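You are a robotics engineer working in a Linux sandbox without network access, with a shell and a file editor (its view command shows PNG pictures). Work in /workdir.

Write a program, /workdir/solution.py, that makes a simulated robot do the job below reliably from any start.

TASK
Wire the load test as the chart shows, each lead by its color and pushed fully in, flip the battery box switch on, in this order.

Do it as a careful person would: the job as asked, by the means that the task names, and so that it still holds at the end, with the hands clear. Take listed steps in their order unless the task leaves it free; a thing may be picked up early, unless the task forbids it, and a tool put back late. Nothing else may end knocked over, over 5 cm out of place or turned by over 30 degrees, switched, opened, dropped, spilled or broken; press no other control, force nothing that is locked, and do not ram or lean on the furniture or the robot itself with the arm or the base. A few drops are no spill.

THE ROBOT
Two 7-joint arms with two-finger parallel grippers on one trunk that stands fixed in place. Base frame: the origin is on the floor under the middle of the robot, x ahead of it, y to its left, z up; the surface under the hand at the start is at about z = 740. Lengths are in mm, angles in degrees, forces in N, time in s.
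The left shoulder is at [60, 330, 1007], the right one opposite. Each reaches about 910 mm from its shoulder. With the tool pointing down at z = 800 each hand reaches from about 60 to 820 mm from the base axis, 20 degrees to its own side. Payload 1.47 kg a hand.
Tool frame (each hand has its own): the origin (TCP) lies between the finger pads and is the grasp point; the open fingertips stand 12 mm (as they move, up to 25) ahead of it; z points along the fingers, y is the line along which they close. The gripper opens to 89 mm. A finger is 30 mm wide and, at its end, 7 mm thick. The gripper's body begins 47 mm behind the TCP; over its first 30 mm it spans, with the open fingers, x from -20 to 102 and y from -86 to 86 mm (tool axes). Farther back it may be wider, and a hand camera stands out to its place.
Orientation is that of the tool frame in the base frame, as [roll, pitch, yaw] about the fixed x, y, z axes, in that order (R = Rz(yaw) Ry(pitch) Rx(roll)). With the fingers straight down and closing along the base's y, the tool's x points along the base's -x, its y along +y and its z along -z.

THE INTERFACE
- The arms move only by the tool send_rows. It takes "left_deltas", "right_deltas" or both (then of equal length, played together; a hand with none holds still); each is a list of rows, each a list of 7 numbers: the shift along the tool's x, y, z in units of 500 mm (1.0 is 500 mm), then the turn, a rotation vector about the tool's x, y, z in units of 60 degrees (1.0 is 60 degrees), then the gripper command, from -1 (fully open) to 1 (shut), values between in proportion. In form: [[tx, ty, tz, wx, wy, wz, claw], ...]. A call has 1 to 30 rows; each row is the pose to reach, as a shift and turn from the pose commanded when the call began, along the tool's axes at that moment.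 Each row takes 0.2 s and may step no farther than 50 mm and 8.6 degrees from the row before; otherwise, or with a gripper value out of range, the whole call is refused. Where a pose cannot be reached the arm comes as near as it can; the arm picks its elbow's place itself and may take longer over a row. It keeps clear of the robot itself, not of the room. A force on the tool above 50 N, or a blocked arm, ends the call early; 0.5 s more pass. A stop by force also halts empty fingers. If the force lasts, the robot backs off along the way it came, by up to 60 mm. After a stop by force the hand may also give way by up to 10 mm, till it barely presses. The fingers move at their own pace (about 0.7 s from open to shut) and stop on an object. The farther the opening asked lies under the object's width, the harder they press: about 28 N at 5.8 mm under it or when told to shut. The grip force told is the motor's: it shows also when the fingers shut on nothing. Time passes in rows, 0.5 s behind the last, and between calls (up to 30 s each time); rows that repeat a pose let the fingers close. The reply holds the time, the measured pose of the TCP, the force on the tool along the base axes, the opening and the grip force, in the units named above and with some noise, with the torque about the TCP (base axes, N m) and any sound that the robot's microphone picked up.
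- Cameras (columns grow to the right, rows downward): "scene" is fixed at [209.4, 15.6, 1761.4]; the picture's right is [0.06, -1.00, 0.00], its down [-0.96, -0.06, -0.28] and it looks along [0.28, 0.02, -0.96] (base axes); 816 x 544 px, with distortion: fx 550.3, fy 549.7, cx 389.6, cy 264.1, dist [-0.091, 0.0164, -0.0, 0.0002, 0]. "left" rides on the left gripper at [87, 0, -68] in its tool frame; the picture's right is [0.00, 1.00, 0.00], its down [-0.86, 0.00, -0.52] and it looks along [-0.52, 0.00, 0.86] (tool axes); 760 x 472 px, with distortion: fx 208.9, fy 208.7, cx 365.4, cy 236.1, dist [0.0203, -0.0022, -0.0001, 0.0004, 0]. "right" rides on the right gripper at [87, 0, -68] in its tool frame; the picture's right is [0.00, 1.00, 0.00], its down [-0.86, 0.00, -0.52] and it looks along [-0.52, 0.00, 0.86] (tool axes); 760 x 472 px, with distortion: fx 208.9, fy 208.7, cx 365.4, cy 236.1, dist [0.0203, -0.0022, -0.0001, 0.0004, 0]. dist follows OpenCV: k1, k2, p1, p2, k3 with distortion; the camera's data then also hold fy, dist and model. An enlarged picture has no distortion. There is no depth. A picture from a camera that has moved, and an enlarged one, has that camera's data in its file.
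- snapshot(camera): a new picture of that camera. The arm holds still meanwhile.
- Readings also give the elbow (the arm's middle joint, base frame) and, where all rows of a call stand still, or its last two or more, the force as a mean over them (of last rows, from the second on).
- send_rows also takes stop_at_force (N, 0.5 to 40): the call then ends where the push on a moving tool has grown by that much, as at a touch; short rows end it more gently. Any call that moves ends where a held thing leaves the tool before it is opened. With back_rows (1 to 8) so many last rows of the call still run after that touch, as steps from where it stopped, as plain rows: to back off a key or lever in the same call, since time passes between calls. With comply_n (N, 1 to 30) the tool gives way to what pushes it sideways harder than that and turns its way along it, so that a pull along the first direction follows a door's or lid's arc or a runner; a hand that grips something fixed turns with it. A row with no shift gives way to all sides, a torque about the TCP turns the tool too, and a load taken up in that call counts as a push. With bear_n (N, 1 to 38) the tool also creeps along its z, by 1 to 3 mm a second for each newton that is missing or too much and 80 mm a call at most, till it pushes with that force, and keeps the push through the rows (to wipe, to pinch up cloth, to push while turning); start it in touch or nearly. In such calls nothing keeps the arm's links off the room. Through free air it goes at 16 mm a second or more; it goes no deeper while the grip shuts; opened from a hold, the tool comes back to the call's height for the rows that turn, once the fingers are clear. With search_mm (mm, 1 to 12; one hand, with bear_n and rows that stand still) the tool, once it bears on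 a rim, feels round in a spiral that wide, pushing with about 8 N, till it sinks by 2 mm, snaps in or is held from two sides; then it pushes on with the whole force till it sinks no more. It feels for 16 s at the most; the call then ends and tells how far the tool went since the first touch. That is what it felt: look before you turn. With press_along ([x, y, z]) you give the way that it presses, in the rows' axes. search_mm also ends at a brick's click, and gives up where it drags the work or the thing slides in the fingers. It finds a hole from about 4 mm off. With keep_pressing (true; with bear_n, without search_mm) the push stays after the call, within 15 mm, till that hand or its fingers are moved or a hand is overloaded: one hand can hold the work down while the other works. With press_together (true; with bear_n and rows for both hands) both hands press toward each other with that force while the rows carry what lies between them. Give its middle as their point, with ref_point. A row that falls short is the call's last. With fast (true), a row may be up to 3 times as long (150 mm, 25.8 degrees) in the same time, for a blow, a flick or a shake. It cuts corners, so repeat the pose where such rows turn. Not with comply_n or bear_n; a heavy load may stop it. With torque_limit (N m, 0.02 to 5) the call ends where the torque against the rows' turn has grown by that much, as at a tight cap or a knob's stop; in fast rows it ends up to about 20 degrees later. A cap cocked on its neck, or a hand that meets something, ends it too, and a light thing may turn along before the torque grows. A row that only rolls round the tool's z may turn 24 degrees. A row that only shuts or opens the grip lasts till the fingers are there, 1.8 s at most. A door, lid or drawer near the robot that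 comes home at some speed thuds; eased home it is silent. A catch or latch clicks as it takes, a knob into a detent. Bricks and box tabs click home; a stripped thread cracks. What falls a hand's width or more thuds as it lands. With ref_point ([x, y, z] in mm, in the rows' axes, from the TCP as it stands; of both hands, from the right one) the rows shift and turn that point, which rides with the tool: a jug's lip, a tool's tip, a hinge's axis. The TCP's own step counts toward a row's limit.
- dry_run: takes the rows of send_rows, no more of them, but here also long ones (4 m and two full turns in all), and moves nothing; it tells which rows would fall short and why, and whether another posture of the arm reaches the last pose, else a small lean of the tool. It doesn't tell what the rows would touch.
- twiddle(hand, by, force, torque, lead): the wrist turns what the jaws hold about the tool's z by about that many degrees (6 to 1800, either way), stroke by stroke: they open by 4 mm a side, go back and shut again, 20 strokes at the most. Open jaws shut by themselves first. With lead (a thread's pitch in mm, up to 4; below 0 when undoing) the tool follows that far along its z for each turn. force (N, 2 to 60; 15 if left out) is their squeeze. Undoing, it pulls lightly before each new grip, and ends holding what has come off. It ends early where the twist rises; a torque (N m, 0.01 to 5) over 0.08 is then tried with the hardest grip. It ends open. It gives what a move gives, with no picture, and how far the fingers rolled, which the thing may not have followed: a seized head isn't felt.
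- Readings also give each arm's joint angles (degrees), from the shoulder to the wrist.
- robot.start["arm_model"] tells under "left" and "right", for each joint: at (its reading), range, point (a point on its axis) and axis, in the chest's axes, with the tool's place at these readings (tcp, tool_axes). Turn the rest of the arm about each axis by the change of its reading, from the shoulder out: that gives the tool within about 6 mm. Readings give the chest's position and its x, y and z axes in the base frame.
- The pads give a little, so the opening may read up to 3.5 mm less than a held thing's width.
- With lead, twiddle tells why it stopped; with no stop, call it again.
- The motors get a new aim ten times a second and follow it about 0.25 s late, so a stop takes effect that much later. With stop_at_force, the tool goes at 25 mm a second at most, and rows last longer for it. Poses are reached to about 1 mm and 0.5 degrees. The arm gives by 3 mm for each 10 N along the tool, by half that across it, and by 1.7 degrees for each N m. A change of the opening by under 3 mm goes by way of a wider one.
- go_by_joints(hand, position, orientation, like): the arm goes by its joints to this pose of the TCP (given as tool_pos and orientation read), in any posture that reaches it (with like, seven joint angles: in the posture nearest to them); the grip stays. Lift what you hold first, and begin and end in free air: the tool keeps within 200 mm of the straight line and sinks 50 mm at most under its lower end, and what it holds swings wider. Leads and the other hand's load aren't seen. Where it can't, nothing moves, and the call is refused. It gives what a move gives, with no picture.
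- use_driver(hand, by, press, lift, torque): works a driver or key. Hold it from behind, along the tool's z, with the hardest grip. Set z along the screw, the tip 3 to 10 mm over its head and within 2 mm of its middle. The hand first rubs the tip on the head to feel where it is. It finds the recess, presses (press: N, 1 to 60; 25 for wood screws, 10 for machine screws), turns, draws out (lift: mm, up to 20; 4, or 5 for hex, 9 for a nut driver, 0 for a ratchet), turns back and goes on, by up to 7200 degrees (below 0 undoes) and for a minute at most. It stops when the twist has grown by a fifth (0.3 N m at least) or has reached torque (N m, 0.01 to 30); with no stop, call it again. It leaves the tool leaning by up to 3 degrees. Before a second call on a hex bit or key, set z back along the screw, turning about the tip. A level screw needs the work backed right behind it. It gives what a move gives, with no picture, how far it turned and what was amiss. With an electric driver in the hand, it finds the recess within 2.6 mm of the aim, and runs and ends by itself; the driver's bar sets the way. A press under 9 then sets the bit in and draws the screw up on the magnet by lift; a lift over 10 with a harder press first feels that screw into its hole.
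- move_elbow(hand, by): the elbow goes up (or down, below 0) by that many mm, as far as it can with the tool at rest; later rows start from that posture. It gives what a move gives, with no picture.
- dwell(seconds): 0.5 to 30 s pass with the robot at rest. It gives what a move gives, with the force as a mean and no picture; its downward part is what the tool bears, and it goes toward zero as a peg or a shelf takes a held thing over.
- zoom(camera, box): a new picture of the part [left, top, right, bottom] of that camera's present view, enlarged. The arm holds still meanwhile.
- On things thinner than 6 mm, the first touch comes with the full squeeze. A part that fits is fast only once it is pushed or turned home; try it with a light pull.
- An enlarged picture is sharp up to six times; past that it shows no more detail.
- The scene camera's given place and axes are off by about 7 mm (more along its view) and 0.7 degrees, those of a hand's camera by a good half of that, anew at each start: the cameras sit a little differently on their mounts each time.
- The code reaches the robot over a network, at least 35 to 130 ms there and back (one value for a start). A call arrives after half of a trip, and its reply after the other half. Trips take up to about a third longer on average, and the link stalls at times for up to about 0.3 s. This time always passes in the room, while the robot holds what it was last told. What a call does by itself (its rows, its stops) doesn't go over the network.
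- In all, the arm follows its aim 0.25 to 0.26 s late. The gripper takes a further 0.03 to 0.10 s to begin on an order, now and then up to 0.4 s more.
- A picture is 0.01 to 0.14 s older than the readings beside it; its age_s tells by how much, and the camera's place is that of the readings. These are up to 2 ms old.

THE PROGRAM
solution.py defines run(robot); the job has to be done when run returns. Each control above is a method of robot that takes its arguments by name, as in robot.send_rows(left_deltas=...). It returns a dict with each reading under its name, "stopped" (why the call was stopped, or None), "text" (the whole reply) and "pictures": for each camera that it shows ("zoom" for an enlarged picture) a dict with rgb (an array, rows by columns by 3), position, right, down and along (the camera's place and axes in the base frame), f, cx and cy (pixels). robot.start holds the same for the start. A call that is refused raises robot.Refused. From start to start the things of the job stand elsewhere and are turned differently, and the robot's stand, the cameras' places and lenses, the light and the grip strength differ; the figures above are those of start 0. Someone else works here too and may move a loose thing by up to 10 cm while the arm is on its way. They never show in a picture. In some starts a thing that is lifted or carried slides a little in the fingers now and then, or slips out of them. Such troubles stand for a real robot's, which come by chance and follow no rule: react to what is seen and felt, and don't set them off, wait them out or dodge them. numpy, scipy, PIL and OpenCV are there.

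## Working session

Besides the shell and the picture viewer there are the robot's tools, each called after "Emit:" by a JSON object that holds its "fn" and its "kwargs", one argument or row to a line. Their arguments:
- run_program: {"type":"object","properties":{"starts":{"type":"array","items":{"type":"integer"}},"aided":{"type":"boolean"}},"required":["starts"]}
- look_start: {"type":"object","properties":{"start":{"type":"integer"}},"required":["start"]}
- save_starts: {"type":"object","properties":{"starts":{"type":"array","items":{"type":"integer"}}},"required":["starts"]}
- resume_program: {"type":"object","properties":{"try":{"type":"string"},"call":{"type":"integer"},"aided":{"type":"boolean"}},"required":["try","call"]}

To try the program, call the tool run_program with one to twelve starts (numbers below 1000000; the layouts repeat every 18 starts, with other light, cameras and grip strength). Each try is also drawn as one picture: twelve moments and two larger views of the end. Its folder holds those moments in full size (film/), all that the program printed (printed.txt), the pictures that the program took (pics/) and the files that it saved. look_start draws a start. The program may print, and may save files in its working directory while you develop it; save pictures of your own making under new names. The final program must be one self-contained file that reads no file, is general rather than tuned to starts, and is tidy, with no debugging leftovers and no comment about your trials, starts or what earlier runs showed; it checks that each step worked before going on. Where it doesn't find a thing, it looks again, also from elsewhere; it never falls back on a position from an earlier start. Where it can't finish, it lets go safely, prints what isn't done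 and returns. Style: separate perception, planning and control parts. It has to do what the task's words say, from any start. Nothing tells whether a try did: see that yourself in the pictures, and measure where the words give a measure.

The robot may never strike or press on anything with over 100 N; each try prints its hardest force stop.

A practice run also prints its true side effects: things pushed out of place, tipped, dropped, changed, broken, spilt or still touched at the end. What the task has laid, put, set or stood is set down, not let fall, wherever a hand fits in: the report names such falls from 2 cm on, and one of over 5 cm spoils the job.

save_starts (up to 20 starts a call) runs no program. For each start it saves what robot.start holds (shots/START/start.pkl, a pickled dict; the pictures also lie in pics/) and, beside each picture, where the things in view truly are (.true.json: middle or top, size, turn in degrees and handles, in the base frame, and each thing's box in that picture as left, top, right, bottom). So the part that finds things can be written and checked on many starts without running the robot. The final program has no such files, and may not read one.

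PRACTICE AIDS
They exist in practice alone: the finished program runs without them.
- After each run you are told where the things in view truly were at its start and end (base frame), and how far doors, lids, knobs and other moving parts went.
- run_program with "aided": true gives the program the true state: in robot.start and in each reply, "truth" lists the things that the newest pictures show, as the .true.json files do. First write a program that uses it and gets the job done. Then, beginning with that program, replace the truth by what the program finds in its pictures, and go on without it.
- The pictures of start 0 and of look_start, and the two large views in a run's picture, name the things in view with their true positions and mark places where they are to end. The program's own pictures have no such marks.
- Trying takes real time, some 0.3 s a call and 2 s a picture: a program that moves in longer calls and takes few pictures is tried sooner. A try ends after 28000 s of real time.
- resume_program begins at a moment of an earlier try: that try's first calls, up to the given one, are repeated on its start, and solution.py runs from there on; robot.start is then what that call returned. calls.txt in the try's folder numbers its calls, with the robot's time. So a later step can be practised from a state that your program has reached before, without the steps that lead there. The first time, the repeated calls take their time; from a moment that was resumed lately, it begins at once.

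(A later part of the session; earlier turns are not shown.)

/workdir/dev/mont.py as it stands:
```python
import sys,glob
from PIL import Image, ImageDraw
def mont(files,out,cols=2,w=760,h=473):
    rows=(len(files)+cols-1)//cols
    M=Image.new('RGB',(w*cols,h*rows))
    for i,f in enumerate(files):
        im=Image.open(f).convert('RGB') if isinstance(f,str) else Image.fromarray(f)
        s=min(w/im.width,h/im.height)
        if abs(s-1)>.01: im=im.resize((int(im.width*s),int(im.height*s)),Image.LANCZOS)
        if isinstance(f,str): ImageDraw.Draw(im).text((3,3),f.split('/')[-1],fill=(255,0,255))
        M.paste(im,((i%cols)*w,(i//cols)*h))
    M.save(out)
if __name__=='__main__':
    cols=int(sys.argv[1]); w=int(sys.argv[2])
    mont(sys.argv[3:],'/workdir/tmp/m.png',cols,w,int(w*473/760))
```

View /workdir/tmp/m.png

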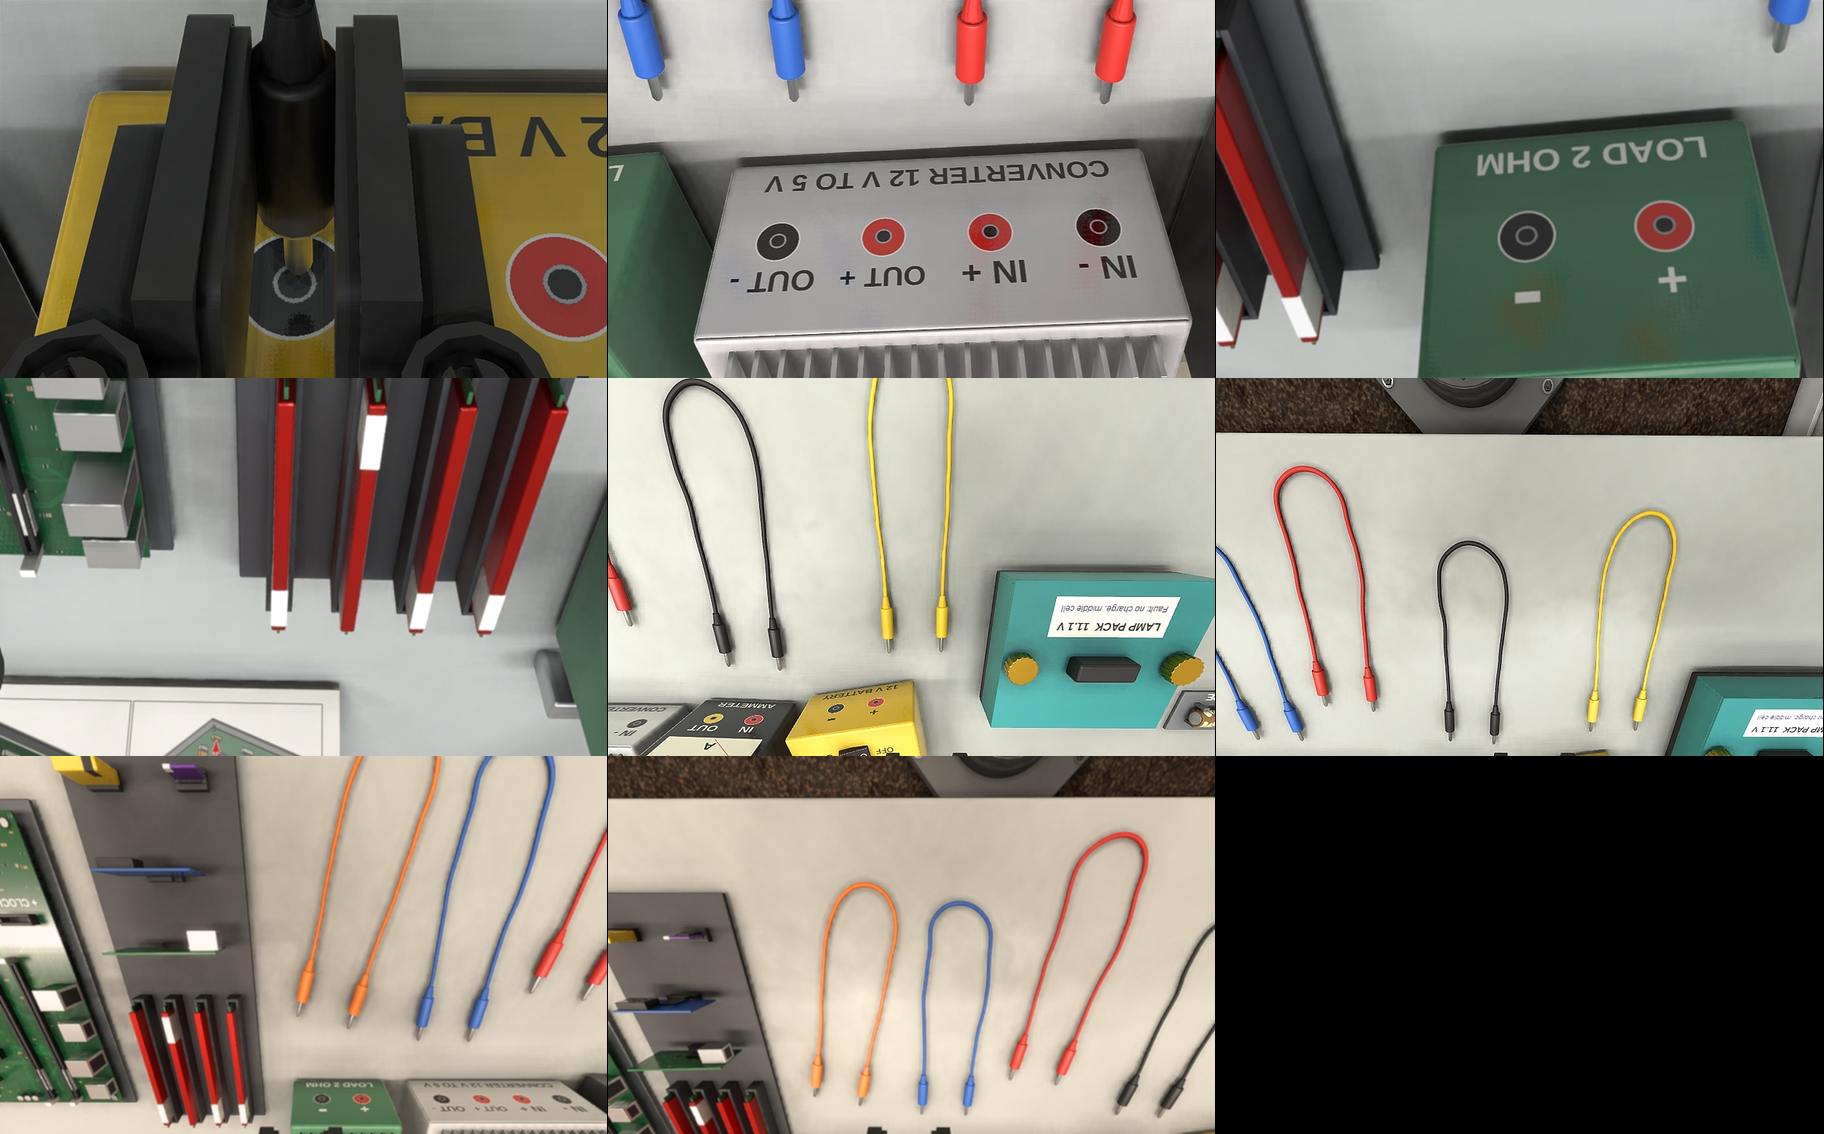

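```bash
cd /workdir && ls -la . src dev runs && cat src/00_head.py src/10_view.py
```

```text
.:
total 64
drwxr-xr-x  9 agent agent  4096 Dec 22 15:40 .
drwxr-xr-x 22 root  root   4096 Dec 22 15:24 ..
drwxr-xr-x  2 agent agent  4096 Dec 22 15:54 dev
drwxr-xr-x  2 agent agent  4096 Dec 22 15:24 pics
drwxr-xr-x 12 agent agent  4096 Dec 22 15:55 runs
drwxr-xr-x 30 agent agent  4096 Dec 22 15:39 shots
-rw-r--r--  1 agent agent 26608 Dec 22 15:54 solution.py
drwxr-xr-x  2 agent agent  4096 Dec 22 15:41 src
drwxr-xr-x  3 agent agent  4096 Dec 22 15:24 start0
drwxr-xr-x  2 agent agent  4096 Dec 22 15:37 tmp

dev:
total 52
drwxr-xr-x 2 agent agent 4096 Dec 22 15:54 .
drwxr-xr-x 9 agent agent 4096 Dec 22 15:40 ..
-rw-r--r-- 1 agent agent 2305 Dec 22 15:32 base.py
-rw-r--r-- 1 agent agent  897 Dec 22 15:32 e1.py
-rw-r--r-- 1 agent agent 1477 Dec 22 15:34 e2.py
-rw-r--r-- 1 agent agent 2494 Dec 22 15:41 e3.py
-rw-r--r-- 1 agent agent 3533 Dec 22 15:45 e4.py
-rw-r--r-- 1 agent agent 5377 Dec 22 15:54 e5.py
-rw-r--r-- 1 agent agent  978 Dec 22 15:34 geo.py
-rw-r--r-- 1 agent agent 1262 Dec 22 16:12 lib.py
-rw-r--r-- 1 agent agent  700 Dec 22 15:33 mont.py
-rw-r--r-- 1 agent agent 1448 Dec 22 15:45 wrap.py

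runs:
total 48
drwxr-xr-x 12 agent agent 4096 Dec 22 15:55 .
drwxr-xr-x  9 agent agent 4096 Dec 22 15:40 ..
drwxr-xr-x  4 agent agent 4096 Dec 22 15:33 002_start0
drwxr-xr-x  4 agent agent 4096 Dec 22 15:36 003_start9
drwxr-xr-x  4 agent agent 4096 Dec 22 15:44 005_start16
drwxr-xr-x  4 agent agent 4096 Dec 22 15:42 005_start3
drwxr-xr-x  4 agent agent 4096 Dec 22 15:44 005_start8
drwxr-xr-x  4 agent agent 4096 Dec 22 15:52 006_start9
drwxr-xr-x  4 agent agent 4096 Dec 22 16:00 007_start1
drwxr-xr-x  4 agent agent 4096 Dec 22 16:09 007_start13
drwxr-xr-x  4 agent agent 4096 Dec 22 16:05 007_start16
drwxr-xr-x  4 agent agent 4096 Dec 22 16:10 007_start18

src:
total 32
drwxr-xr-x 2 agent agent 4096 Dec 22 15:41 .
drwxr-xr-x 9 agent agent 4096 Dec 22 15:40 ..
-rw-r--r-- 1 agent agent 3190 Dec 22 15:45 00_head.py
-rw-r--r-- 1 agent agent 3821 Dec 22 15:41 10_view.py
-rw-r--r-- 1 agent agent 6340 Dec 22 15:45 11_boxes.py
-rw-r--r-- 1 agent agent 2561 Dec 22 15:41 20_arm.py
-rw-r--r-- 1 agent agent 3871 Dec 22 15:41 30_hand.py
"""Wire the converter load test as its chart shows, then switch the battery box on.

Lengths are in mm, angles in degrees, forces in N.  The parts of this file:
  1. the job and the measures of its things
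  2. perception: pictures in, places out
  3. planning: places in, choices out
  4. control: the motions, and the checks that follow each of them
"""
from dataclasses import dataclass, field
from itertools import permutations, product

import cv2
import numpy as np
from scipy import ndimage
from scipy.optimize import least_squares, minimize
from scipy.spatial.transform import Rotation

# ======================================================================================
# 1. The job and the measures of its things
# ======================================================================================

# The boxes, from the left, and their sockets, from the left, with the colour of each.
SOCKETS = {
    "battery": (("+", "red"), ("-", "black")),
    "ammeter": (("IN", "red"), ("OUT", "yellow")),
    "converter": (("IN-", "black"), ("IN+", "red"), ("OUT+", "red"), ("OUT-", "black")),
    "load": (("+", "red"), ("-", "black")),
}
CHART = {
    "red": (("battery", "+"), ("ammeter", "IN")),
    "black": (("battery", "-"), ("converter", "IN-")),
    "yellow": (("ammeter", "OUT"), ("converter", "IN+")),
    "orange": (("converter", "OUT+"), ("load", "+")),
    "blue": (("converter", "OUT-"), ("load", "-")),
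}
BOX_WIDTH = {"battery": 113.0, "ammeter": 98.0, "converter": 168.0, "load": 108.0}
BOX_GAP = 35.0              # about this much lies between two boxes
SOCKET_PITCH = 40.0
SOCKET_HEIGHT = 42.0        # over the table
HOLE_RING, DISC_RADIUS = 2.8, 7.9

TABLE = 740.0
UP = np.array([0.0, 0.0, 1.0])
SIDE = {"left": 1.0, "right": -1.0}
FULL_GAP = 89.0
HAND_CAMERA = np.array([87.0, 0.0, -68.0])      # in the tool's frame


def heading(yaw, pitch=0.0):
    """The unit vector that points to this side and this much upward."""
    yaw, pitch = np.radians([yaw, pitch])
    return np.array([np.cos(yaw) * np.cos(pitch), np.sin(yaw) * np.cos(pitch), np.sin(pitch)])


def yaw_of(vector):
    return float(np.degrees(np.arctan2(vector[1], vector[0])))


def wrap(angle):
    return (angle + 180.0) % 360.0 - 180.0


def norm(vector):
    return np.linalg.norm(vector, axis=-1)


def tool_axes(yaw, tilt, roll=0.0):
    """A tool that points down, its camera looking toward yaw, its fingers tilted forward."""
    lean = Rotation.from_euler("ZXY", [yaw, roll, -tilt], degrees=True).as_matrix()
    return lean @ np.diag([-1.0, 1.0, -1.0])


def turn_matrix(rotation_vector):
    return cv2.Rodrigues(np.radians(np.asarray(rotation_vector, float)))[0]


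def turn_vector(matrix):
    return Rotation.from_matrix(matrix).as_rotvec(degrees=True)


def between(start, end, stride, swing=7.0):
    """Poses on the straight way from start to end, no more than stride and swing apart."""
    shift, turn = end[0] - start[0], turn_vector(start[1].T @ end[1])
    count = int(max(1, np.ceil(norm(shift) / stride), np.ceil(norm(turn) / swing)))
    return [(start[0] + shift * part, start[1] @ turn_matrix(turn * part))
            for part in np.arange(1, count + 1) / count]


# ======================================================================================
# 2. Perception
# ======================================================================================

class View:
    """A picture and its camera; mount is how the camera truly sits (a shift and a turn)."""

    def __init__(self, picture, mount=np.zeros(6)):
        self.picture, self.rgb = picture, np.asarray(picture["rgb"])
        given = np.stack([picture["right"], picture["down"], picture["along"]], axis=1)
        given = Rotation.from_matrix(given).as_matrix()
        self.place = np.asarray(picture["position"], float) + given @ mount[:3]
        self.axes = given @ turn_matrix(mount[3:])
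        self.focal = np.array([picture["f"], picture.get("fy", picture["f"])], float)
        self.centre = np.array([picture["cx"], picture["cy"]], float)
        self.lens = np.asarray(picture.get("dist", np.zeros(5)), float)

    def _distorted(self, flat):
        k1, k2, p1, p2, k3 = self.lens
        x, y = flat[..., 0], flat[..., 1]
        r2 = np.minimum(x * x + y * y, 6.0)
        radial = 1 + r2 * (k1 + r2 * (k2 + r2 * k3))
        return np.stack([x * radial + 2 * p1 * x * y + p2 * (r2 + 2 * x * x),
                         y * radial + 2 * p2 * x * y + p1 * (r2 + 2 * y * y)], axis=-1)

    def pixels(self, points):
        local = (np.asarray(points, float) - self.place) @ self.axes
        flat = local[..., :2] / np.maximum(local[..., 2:], 1.0)
        return (self._distorted(flat) if self.lens.any() else flat) * self.focal + self.centre

    def rays(self, pixels):
        seen = (np.asarray(pixels, float) - self.centre) / self.focal
        flat = seen
        for _ in range(8 if self.lens.any() else 0):
            flat = flat + seen - self._distorted(flat)
        ray = np.concatenate([flat, np.ones_like(flat[..., :1])], axis=-1) @ self.axes.T
        return ray / norm(ray)[..., None]

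    def slide(self, points, origin, normal=UP):
        """The points, moved along their lines of sight into a plane."""
        ray = np.asarray(points, float) - self.place
        return self.place + ray * (((origin - self.place) @ normal) / (ray @ normal))[..., None]

    def shows(self, points):
        pixels = self.pixels(points)
        return np.all((pixels >= 0) & (pixels <= np.array(self.rgb.shape[1::-1]) - 1), axis=-1)

    def sample(self, points, image=None):
        """What the picture (or an image laid over it) holds at a 2-D array of points."""
        image = self.rgb if image is None else image
        pixels = self.pixels(points).astype(np.float32)
        return cv2.remap(image, pixels, None, cv2.INTER_LINEAR,
                         borderMode=cv2.BORDER_REPLICATE).astype(np.float32)


def lattice(origin, across, columns, down, rows):
    """Points in a plane, as an array of rows by columns."""
    return origin + np.asarray(rows)[:, None, None] * down + np.asarray(columns)[None, :, None] * across


def peak_of(curves):
    """Where each curve (last axis) is highest, in fractions of an index."""
    index = np.clip(curves.argmax(axis=-1), 1, curves.shape[-1] - 2)
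    before, top, after = (np.take_along_axis(curves, (index + k)[..., None], -1)[..., 0] for k in (-1, 0, 1))
    return index + np.clip(0.5 * (after - before) / np.maximum(2 * top - before - after, 1e-6), -1, 1)


def colour_masks(rgb):
    """For each lead's colour but black, the pixels that have it."""
    hue, saturation, value = np.moveaxis(cv2.cvtColor(np.float32(rgb) / 255, cv2.COLOR_RGB2HSV), -1, 0)
    vivid = (saturation > 0.38) & (saturation * value > 0.09)
    return {"red": vivid & ((hue > 340) | (hue < 12)),
            "orange": vivid & (hue >= 12) & (hue < 36),
            "yellow": vivid & (hue >= 36) & (hue < 68),
            "blue": vivid & (hue > 205) & (hue < 245)}
```

```bash
cd /workdir && cat src/11_boxes.py src/20_arm.py src/30_hand.py
```

```text
# ---- The boxes -------------------------------------------------------------------------

@dataclass
class Box:
    """A box's front: the middle of its row of sockets, and the way that plugs go in."""
    name: str
    middle: np.ndarray
    yaw: float

    @property
    def inward(self):
        return heading(self.yaw)

    @property
    def leftward(self):
        return heading(self.yaw + 90)

    @property
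    def sockets(self):
        count = len(SOCKETS[self.name])
        return self.middle + np.outer((count - 1) / 2 - np.arange(count), self.leftward) * SOCKET_PITCH

    def socket(self, label):
        return self.sockets[[name for name, _ in SOCKETS[self.name]].index(label)]

    def front(self, margin):
        """The corners of the part of the front that lies within margin of the sockets."""
        return np.array([end + self.leftward * side * margin + UP * rise * margin
                         for end, side in zip(self.sockets[[0, -1]], (1, -1)) for rise in (-1, 1)])

    def neighbour(self, name):
        """Where the next box to the right is to be expected."""
        step = (BOX_WIDTH[self.name] + BOX_WIDTH[name]) / 2 + BOX_GAP
        return Box(name, self.middle - self.leftward * step, self.yaw)


def yellow_boxes(view):
    """Rough fronts of the large yellow things in a view, the nearest first."""
    cell = 4.0
    points = lattice(UP * TABLE, heading(90), np.arange(-700, 700, cell), heading(0), np.arange(200, 1000, cell))
    yellow = colour_masks(view.sample(points))["yellow"] & view.shows(points)
    labels, count = ndimage.label(ndimage.binary_opening(yellow, np.ones((7, 7))))
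    fronts = []
    for label in range(1, count + 1):
        blob = points[labels == label]
        if len(blob) * cell ** 2 > 4000:
            foot = blob[blob[:, 0] < blob[:, 0].min() + 25]
            fronts.append(Box("battery", foot.mean(axis=0) + [-15.0, 0.0, SOCKET_HEIGHT], 0.0))
    return sorted(fronts, key=lambda box: box.middle[0])


def socket_pattern(cell):
    """How a socket looks in blue light (two bright rings), and the radius of each cell."""
    steps = np.arange(-round(9 / cell), round(9 / cell) + 1) * cell
    radius = np.hypot(*np.meshgrid(steps, steps))
    rings = 0.6 * np.exp(-((radius - HOLE_RING) / 0.7) ** 2) + np.exp(-((radius - DISC_RADIUS - 0.4) / 0.8) ** 2)
    return np.float32(rings), radius


def disc_centre(view, point, leftward):
    """The centre of the socket's disc near a point, by its rim; None where there is no rim."""
    angles, radii = np.linspace(0, 2 * np.pi, 48, endpoint=False), np.arange(5.6, 10.4, 0.1)
    spokes = np.outer(np.cos(angles), leftward) + np.outer(np.sin(angles), UP)
    terms = np.stack([np.cos(angles), np.sin(angles), np.cos(2 * angles), np.sin(2 * angles),
                      np.ones_like(angles)], axis=1)
    for _ in range(2):
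        blue = view.sample(point + spokes[:, None] * radii[None, :, None])[..., 2]
        rim = radii[0] + 0.1 * peak_of(ndimage.gaussian_filter1d(blue, 2.5, axis=1, order=1))
        miss = rim - np.median(rim)
        for slack in (1.0, 0.5, 0.25, 0.15):
            weight = 1 / (1 + (miss / slack) ** 2)
            shape = np.linalg.lstsq(terms * weight[:, None], rim * weight, rcond=None)[0]
            miss = rim - terms @ shape
        point = point + shape[0] * leftward + shape[1] * UP
    return point if np.mean(np.abs(miss) < 0.25) > 0.85 else None


def disc_colour(view, point, leftward):
    angles = np.linspace(0, 2 * np.pi, 24, endpoint=False)
    ring = point + 5.4 * (np.outer(np.cos(angles), leftward) + np.outer(np.sin(angles), UP))
    masks = colour_masks(np.median(view.sample(ring[None]), axis=1, keepdims=True))
    return "yellow" if masks["yellow"].any() else "red" if masks["red"].any() else "black"


def find_box(view, guess, margin):
    """The box whose sockets lie within margin of the guess, with their pixels; or None."""
    cell, reach = 0.3, margin + 10
    half = norm(guess.sockets[0] - guess.middle) + reach
    points = lattice(guess.middle, guess.leftward, np.arange(-half, half, cell), UP, np.arange(-reach, reach, cell))
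    rings, radius = socket_pattern(cell)
    match = cv2.matchTemplate(view.sample(points)[..., 2], rings, cv2.TM_CCOEFF_NORMED,
                              mask=np.float32(radius < DISC_RADIUS + 0.8))
    match = np.pad(np.nan_to_num(match, posinf=0, neginf=0), len(rings) // 2)
    peaks = np.argwhere((match == ndimage.maximum_filter(match, 25)) & (match > 0.25))
    discs = []
    for row, column in sorted(peaks, key=lambda peak: -match[tuple(peak)])[:16]:
        centre = disc_centre(view, points[row, column], guess.leftward)
        if centre is not None and view.shows(centre):
            discs.append((view.slide(centre, guess.middle), disc_colour(view, centre, guess.leftward)))
    choices = [[place for place, colour in discs if colour == wanted] for _, wanted in SOCKETS[guess.name]]
    for places in map(np.array, product(*choices)):
        box = Box(guess.name, places.mean(axis=0), wrap(yaw_of(places[0] - places[-1]) - 90))
        if norm(box.sockets - places).max() < 1.2 * len(places) and abs(wrap(box.yaw - guess.yaw)) < 30:
            return box, view.pixels(places)
    return None


def calibrate(sightings, boxes):
    """Fit a hand camera's mount and the boxes to sightings (picture, box name, socket pixels)."""
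    names = sorted({name for _, name, _ in sightings})

    def unpack(values):
        return values[:6], {name: Box(name, np.array([x, y, TABLE + SOCKET_HEIGHT]), yaw)
                            for name, (x, y, yaw) in zip(names, values[6:].reshape(-1, 3))}

    def misses(values):
        mount, fitted = unpack(values)
        terms = [mount / [4, 4, 4, 0.5, 0.5, 0.5]]
        for picture, name, pixels in sightings:
            view, sockets = View(picture, mount), fitted[name].sockets
            miss = (view.pixels(sockets) - pixels) / view.focal * norm(sockets - view.place)[:, None]
            terms += [miss.mean(axis=0) / 0.15, (miss - miss.mean(axis=0)).ravel() / 0.04]
        return np.concatenate(terms)

    first = np.concatenate([np.zeros(6)] + [[*boxes[name].middle[:2], boxes[name].yaw] for name in names])
    fit = least_squares(misses, first, loss="soft_l1", f_scale=2.0)
    return (*unpack(fit.x), float(np.sqrt(np.mean(fit.fun ** 2))))


# ======================================================================================
# 3. Planning
# ======================================================================================

class Arm:
    """An arm's kinematics, to foresee where the joints go as the tool moves."""

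    ELBOW_OUT = np.array([-50.0, 52.0, 80.0, 115.0, -60.0, 62.0, -125.0])

    def __init__(self, model, chest, chest_axes):
        chest, chest_axes = np.asarray(chest, float), np.asarray(chest_axes, float)
        self.rest, self.limits = np.array(model["at"], float), np.array(model["range"], float)
        self.points = chest + np.array(model["point"]) @ chest_axes
        self.axes = np.array(model["axis"]) @ chest_axes
        self.tool = (chest + np.array(model["tcp"]) @ chest_axes, (np.array(model["tool_axes"]) @ chest_axes).T)

    def chain(self, joints):
        """The tool's pose, and a point and the axis of each joint."""
        turn, shift, points, axes = np.eye(3), np.zeros(3), [], []
        for point, axis, change in zip(self.points, self.axes, joints - self.rest):
            points.append(turn @ point + shift)
            axes.append(turn @ axis)
            own = turn_matrix(axis * change)
            shift, turn = shift + turn @ (point - own @ point), turn @ own
        return (turn @ self.tool[0] + shift, turn @ self.tool[1]), np.array(points), np.array(axes)

    def _toward(self, joints, goal):
        """The least change of the free joints that brings the tool toward a pose."""
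        pose, points, axes = self.chain(joints)
        rates = np.vstack([np.radians(np.cross(axes, pose[0] - points)).T, 5 * axes.T])
        miss = np.concatenate([goal[0] - pose[0], 5 * turn_vector(goal[1] @ pose[1].T)])
        low, high = self.limits.T + np.array([[2.0], [-2.0]])
        for _ in range(2):
            moved = joints + rates.T @ np.linalg.solve(rates @ rates.T + 0.05 * np.eye(6), miss)
            stuck = ((moved < low) & (joints <= low)) | ((moved > high) & (joints >= high))
            if not stuck.any():
                break
            rates = rates * ~stuck
        return np.clip(moved, low, high), norm(miss)

    def follow(self, joints, poses):
        """The joints after straight moves through the poses; None where the arm can't follow."""
        for goal in poses:
            for pose in between(self.chain(joints)[0], goal, 40.0, 10.0) + [goal] * 3:
                joints, miss = self._toward(joints, pose)
            if miss > 1.0 or joints[3] < 32.0:
                return None
        return joints


# ======================================================================================
# 4. Control
# ======================================================================================

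class Setback(Exception):
    """A step did not work."""


class Hand:
    """One arm with its gripper and its camera."""

    def __init__(self, robot, name):
        start = robot.start
        self.robot, self.name, self.reading = robot, name, start
        self.arm = Arm(start["arm_model"][name], start["chest position"], start["chest axes"])
        self.aim = self.pose
        self.opening = self.gap
        self.mount = np.zeros(6)
        self.boxes = {}
        self._first = (self.pose, View(start["pictures"][name]))

    def _read(self, key):
        return np.array(self.reading[f"{self.name}_{key}"], float)

    @property
    def pose(self):
        return self._read("tool_pos"), Rotation.from_euler("xyz", self._read("orientation"), degrees=True).as_matrix()

    @property
    def joints(self):
        return self._read("joint angles")

    @property
    def force(self):
        return self._read("wrist_force")

    @property
    def gap(self):
        return float(self._read("finger_gap"))

    def move(self, *poses, opening=None, stride=35.0, rest=0, **options):
        """Go straight through the poses, stride mm a row; tell why it stopped, if it did."""
        self.opening = self.opening if opening is None else opening
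        claw = float(np.clip(1 - 2 * self.opening / FULL_GAP, -1, 1))
        way = []
        for start, end in zip((self.aim,) + poses, poses or (self.aim,)):
            way += between(start, end, stride)
        way += way[-1:] * rest
        for first in range(0, len(way), 30):
            place, axes = self.aim
            rows = [[*map(float, axes.T @ (p - place) / 500), *map(float, turn_vector(axes.T @ a) / 60), claw]
                    for p, a in way[first:first + 30]]
            self.reading = self.robot.send_rows(**{f"{self.name}_deltas": rows}, **options)
            self.aim = way[first:first + 30][-1]
            if self.reading["stopped"] or "bear_n" in options or norm(self.aim[0] - self.pose[0]) > 15:
                self.aim = self.pose
                return self.reading["stopped"] or (None if "bear_n" in options else "out of reach")
        return None

    def go(self, *poses, **options):
        """A move through free air."""
        stopped = self.move(*poses, **options)
        if stopped:
            raise Setback(f"the {self.name} hand was stopped: {stopped}")

    def shifted(self, shift):
        return self.aim[0] + shift, self.aim[1]

    def take_posture(self, pose):
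        """Go to a pose in free air with the elbow out, far from the joints' limits."""
        joints = self.arm.follow(Arm.ELBOW_OUT, [pose])
        self.reading = self.robot.go_by_joints(
            hand=self.name, position=pose[0].tolist(), like=joints.tolist(),
            orientation=Rotation.from_matrix(pose[1]).as_euler("xyz", degrees=True).tolist())
        self.aim = pose if norm(pose[0] - self.pose[0]) < 5 else self.pose

    def snapshot(self):
        return View(self.robot.snapshot(camera=self.name)["pictures"][self.name], self.mount)

    def zoom(self, points):
        """An enlarged picture that holds these points."""
        (place, axes), first = self._first
        pixels = View(first.picture, self.mount).pixels((points - self.pose[0]) @ self.pose[1] @ axes.T + place)
        frame = np.array(first.rgb.shape[1::-1], float)
        size = frame * np.clip((np.ptp(pixels, axis=0) / frame).max(), 1 / 6, 1.0)
        corner = np.clip((pixels.min(axis=0) + pixels.max(axis=0) - size) / 2, 0, frame - size)
        box = [int(round(edge)) for edge in (*corner, *(corner + size))]
        return View(self.robot.zoom(camera=self.name, box=box)["pictures"]["zoom"], self.mount)
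```

```bash
cd /workdir && cat dev/e5.py dev/wrap.py dev/lib.py
```

```text
def viewing_pose(point, yaw, tilt, distance, roll=0.):
    axes = tool_axes(yaw, tilt, roll)
    sight = np.array([-np.sin(np.radians(45)), 0, np.cos(np.radians(45))])
    return point - axes @ (HAND_CAMERA + distance * sight), axes
def run(robot):
    hands = {n: Hand(robot, n) for n in SIDE}; L,R=hands['left'],hands['right']
    for n,h in hands.items(): h.take_posture((np.array([380., 260 * SIDE[n], 1080.]), tool_axes(0, 10)))
    box=yellow_boxes(L.snapshot())[0]; boxes={}
    mid=box.middle[1]-220; face=box.middle[0]
    park = {n: (np.array([face-170, mid+370 * SIDE[n], 990.]), tool_axes(0, 0)) for n in SIDE}
    R.go(park['right'])
    for h,names in ((L,['battery','ammeter','converter']),(R,['load','converter'])):
        S=[]; s=SIDE[h.name]
        for name in names:
            box=boxes.get(name) or (box if box.name==name else box.neighbour(name))
            for yaw,tilt,dist in ((0,8,290),)+(((30*s,15,250),(-25*s,8,230),(0,8,190)) if name in('ammeter','load') else ()):
                pose=viewing_pose(box.middle,box.yaw+yaw,tilt,dist)
                h.go(pose,rest=2)
                v=h.zoom(box.front(40)); f=find_box(v,box,35)
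                if f: box=boxes[name]=f[0]; S.append((v.picture,name,f[1]))
                else: print('miss',name)
        h.mount,h.boxes,rms=calibrate(S,boxes); print(h.mount,h.boxes,rms)
        h.go(h.shifted(UP*70),park[h.name],opening=17)
    boxes={**L.boxes,**R.boxes}
    _pickle.dump(({n:h.mount for n,h in hands.items()},{n:(b.middle,b.yaw) for n,b in boxes.items()}),open('cal.pkl','wb'))
    def survey():
        for n,h in hands.items():
            for back,out in ((150,270),(245,165),(150,55)):
                h.go((np.array([face-back+87,mid+out*SIDE[n],965.]),tool_axes(0,0)),stride=45,rest=1)
                robot.zoom(camera=n,box=[148,0,582,270])
            h.go(park[n],stride=45)
    key=round(boxes['battery'].middle[1]/1)%1
    sw=[t for t in robot.start['truth'] if 'switch' in t['name']][0]['centre']
    plan=min(PLANS.items(),key=lambda kv:abs(kv[0]-sw[0]))[1]
    done=set()
    for colour,which,k in plan:
        survey()
        T=[t for t in truth(colour) if t[1][2]<775]
        if not T: continue
        _,c,yaw,tilt=(max if which=='L' else min)(T,key=lambda t:t[1][1]); c=np.array(c)+[0,0,.5]
        bn,lab=CHART[colour][k]; box=boxes[bn]; s=box.socket(lab)
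        A=tool_axes(yaw,8); g=c-8.5*heading(yaw)-A[:,2]*22.5; B=tool_axes(box.yaw,8); tip=np.array([-35.2,0,28.])
        opts=[h for h in sorted(hands.values(),key=lambda h:-SIDE[h.name]*((s[1]+c[1])/2+yaw*2)) if h.arm.follow(h.joints,[(g+UP*100,A),(g,A),(s+22*box.inward-B@tip,B)]) is not None]
        print('==',len(REC.log),colour,c,yaw,tilt,bn,lab,[h.name for h in opts])
        if not opts: continue
        h=opts[0]; box=h.boxes.get(bn,box); s=box.socket(lab)
        def own(): h.zoom(h.pose[0]+np.array([[-12,20,22],[-12,-20,22]])@h.pose[1].T)
        try:
            h.go((g+[-20,0,130],A),(g+UP*50,A),opening=17,rest=1); h.zoom(c+np.outer([-45,45],heading(yaw)))
            _,c,yaw,tilt=min(truth(colour),key=lambda t:norm(t[1]-c)); c=np.array(c)+[0,0,.5]
            A=tool_axes(yaw,8); g=c-8.5*heading(yaw)-A[:,2]*22.5
            h.go((g+UP*18,A),rest=1); h.go(h.shifted(g+UP*18-h.pose[0])); own()
            h.move(h.shifted(-UP*23),stride=2,stop_at_force=3); z=h.pose[0][2]; own()
            h.go(h.shifted(UP*1.2)); h.go(opening=0,rest=1); own()
            _,c,yaw,tilt=min(truth(colour),key=lambda t:norm(t[1]-c)); c=np.array(c)+[0,0,.2]
            tip=h.pose[1].T@(c+27*heading(yaw)-h.pose[0]); tip[1]=0; print('  z',z,'gap',h.gap,h.reading[h.name+'_grasp_force'],tip,tilt)
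            at=lambda d,u=0:(s+d*box.inward+u*UP-B@tip,B)
            h.go(h.shifted(UP*52),stride=15); h.go(at(-25,16),at(-9),stride=20,rest=1); own(); print('  ',h.gap,h.force,truth(colour))
            def rep(t):
                M=np.array([box.inward,box.leftward,UP])
                print('  ',t,M@(h.pose[0]+h.pose[1]@tip-s),'F',M@h.force,h.gap,[l[:60] for l in h.reading['text'].split('\n') if not l.startswith(('left','right','chest','t:'))])
            h.move(h.shifted(at(-3)[0]-h.pose[0]),stride=3)
            h.move(h.shifted(8*box.inward),stride=2,rest=2); rep('a')
            if (h.pose[0]+h.pose[1]@tip-s)@box.inward<2.2:
                h.move(rest=1,bear_n=10,search_mm=5,press_along=(B.T@box.inward).tolist()); rep('s')
            h.move(h.shifted(((at(23)[0]-h.aim[0])@box.inward)*box.inward),stride=2,rest=2,comply_n=3); rep('b'); own()
            h.move(opening=17); h.move(h.shifted(UP*25-8*box.inward),stride=10); own(); print('  ',truth(colour))
        except Setback as e:
            print('  setback',e); h.move(opening=17)
        h.move(h.shifted(np.array([-30,0,110])),park[h.name],stride=45)
    survey(); robot.snapshot(camera='scene')
Y1=[('yellow','R',1),('yellow','L',0)]; Y2=[('yellow','L',0),('yellow','L',1)]; Y3=[('yellow','R',0),('yellow','L',1)]
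K1=[('black','L',0),('black','R',1)]; K2=[('black','R',1),('black','R',0)]
R1=[('red','L',0),('red','R',1)]; R2=[('red','R',1),('red','R',0)]; R3=[('red','L',1),('red','R',0)]
B1=[('blue','R',1),('blue','L',0)]; B2=[('blue','L',0),('blue','L',1)]; O1=[('orange','L',0),('orange','R',1)]; O2=[('orange','R',1),('orange','R',0)]
PLANS={624:Y1+K1+R1+O1+B1, 671:R1+K1+Y1+B1+O1, 663:K2+R2+Y2+O2+B2, 633:R3+Y3+K1+B1+O1}

# ---- development recorder (not part of the final program)
import pickle as _pickle, time as _time
_run = run
class _Recorder:
    def __init__(s, robot):
        s._r = robot; s.start = robot.start; s.Refused = robot.Refused; s.log = [dict(call='start', kw={}, reply=s._slim(robot.start))]
    def _slim(s, r):
        d = {k: v for k, v in r.items() if k != 'pictures'}
        d['pictures'] = {c: {k: (cv2.imencode('.png', np.asarray(v), [cv2.IMWRITE_PNG_COMPRESSION, 1])[1] if k == 'rgb' else v) for k, v in p.items()} for c, p in r.get('pictures', {}).items()}
        return d
    def __getattr__(s, name):
        f = getattr(s._r, name)
        def call(**kw):
            r = f(**kw); s.log.append(dict(call=name, kw=kw, reply=s._slim(r))); return r
        return call
def print(*a):
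    with open('out.txt', 'a') as f: f.write(' '.join(map(str, a)) + '\n')
def truth(c=''):
    T = next((e['reply']['truth'] for e in REC.log[::-1] if e['reply'].get('truth')), [])
    return [(t['name'].split()[0], t['centre'], t['yaw'] - 90, t['tilt']) for t in T if 'plug' in t['name'] and t['name'].startswith(c)]
def run(robot):
    global REC
    np.set_printoptions(precision=2, suppress=True, linewidth=200)
    REC = _Recorder(robot); t = _time.time(); c = _time.process_time()
    try: _run(REC)
    finally:
        _pickle.dump(REC.log, open('log.pkl', 'wb')); print('real', round(_time.time() - t), 'cpu', round(_time.process_time() - c))
import glob, pickle, sys, os
sys.path.insert(0,'/workdir/dev')
from mont import mont
exec(''.join(open(f).read() for f in sorted(glob.glob('/workdir/src/*.py'))))
np.set_printoptions(precision=2,suppress=True,linewidth=200)
def load(run):
    return pickle.load(open(glob.glob(f'/workdir/runs/{run}/log.pkl')[0],'rb'))
def picture(e,c=None):
    p=dict(e['reply']['pictures'][c] if c else list(e['reply']['pictures'].values())[0]); p['rgb']=cv2.imdecode(p['rgb'],1); return p
def pics(L): return [i for i,e in enumerate(L) if e['call'] in('zoom','snapshot')]
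def cal(run): return pickle.load(open(f'/workdir/runs/{run}/cal.pkl','rb'))
def notes(r): return [l[:230] for l in r['text'].split('\n') if not l.startswith(('left_','right_','chest','t:','left joints','right joints'))]
def show(L,a,b,J=False):
    for i in range(a,min(b,len(L))):
        e=L[i]; r=e['reply']; k=e['kw']
        h='left' if 'left_deltas' in k else 'right' if 'right_deltas' in k else k.get('hand')
        if h: print(i,h[0],r['t'],len(k.get(h+'_deltas',[])),r[h+'_tool_pos'],r[h+'_orientation'],'F',r[h+'_wrist_force'],r[h+'_finger_gap'],r[h+'_joint angles'] if J else '',{a:b for a,b in k.items() if 'deltas' not in a and np.isscalar(b)},notes(r))
        else: print(i,e['call'],k)
```

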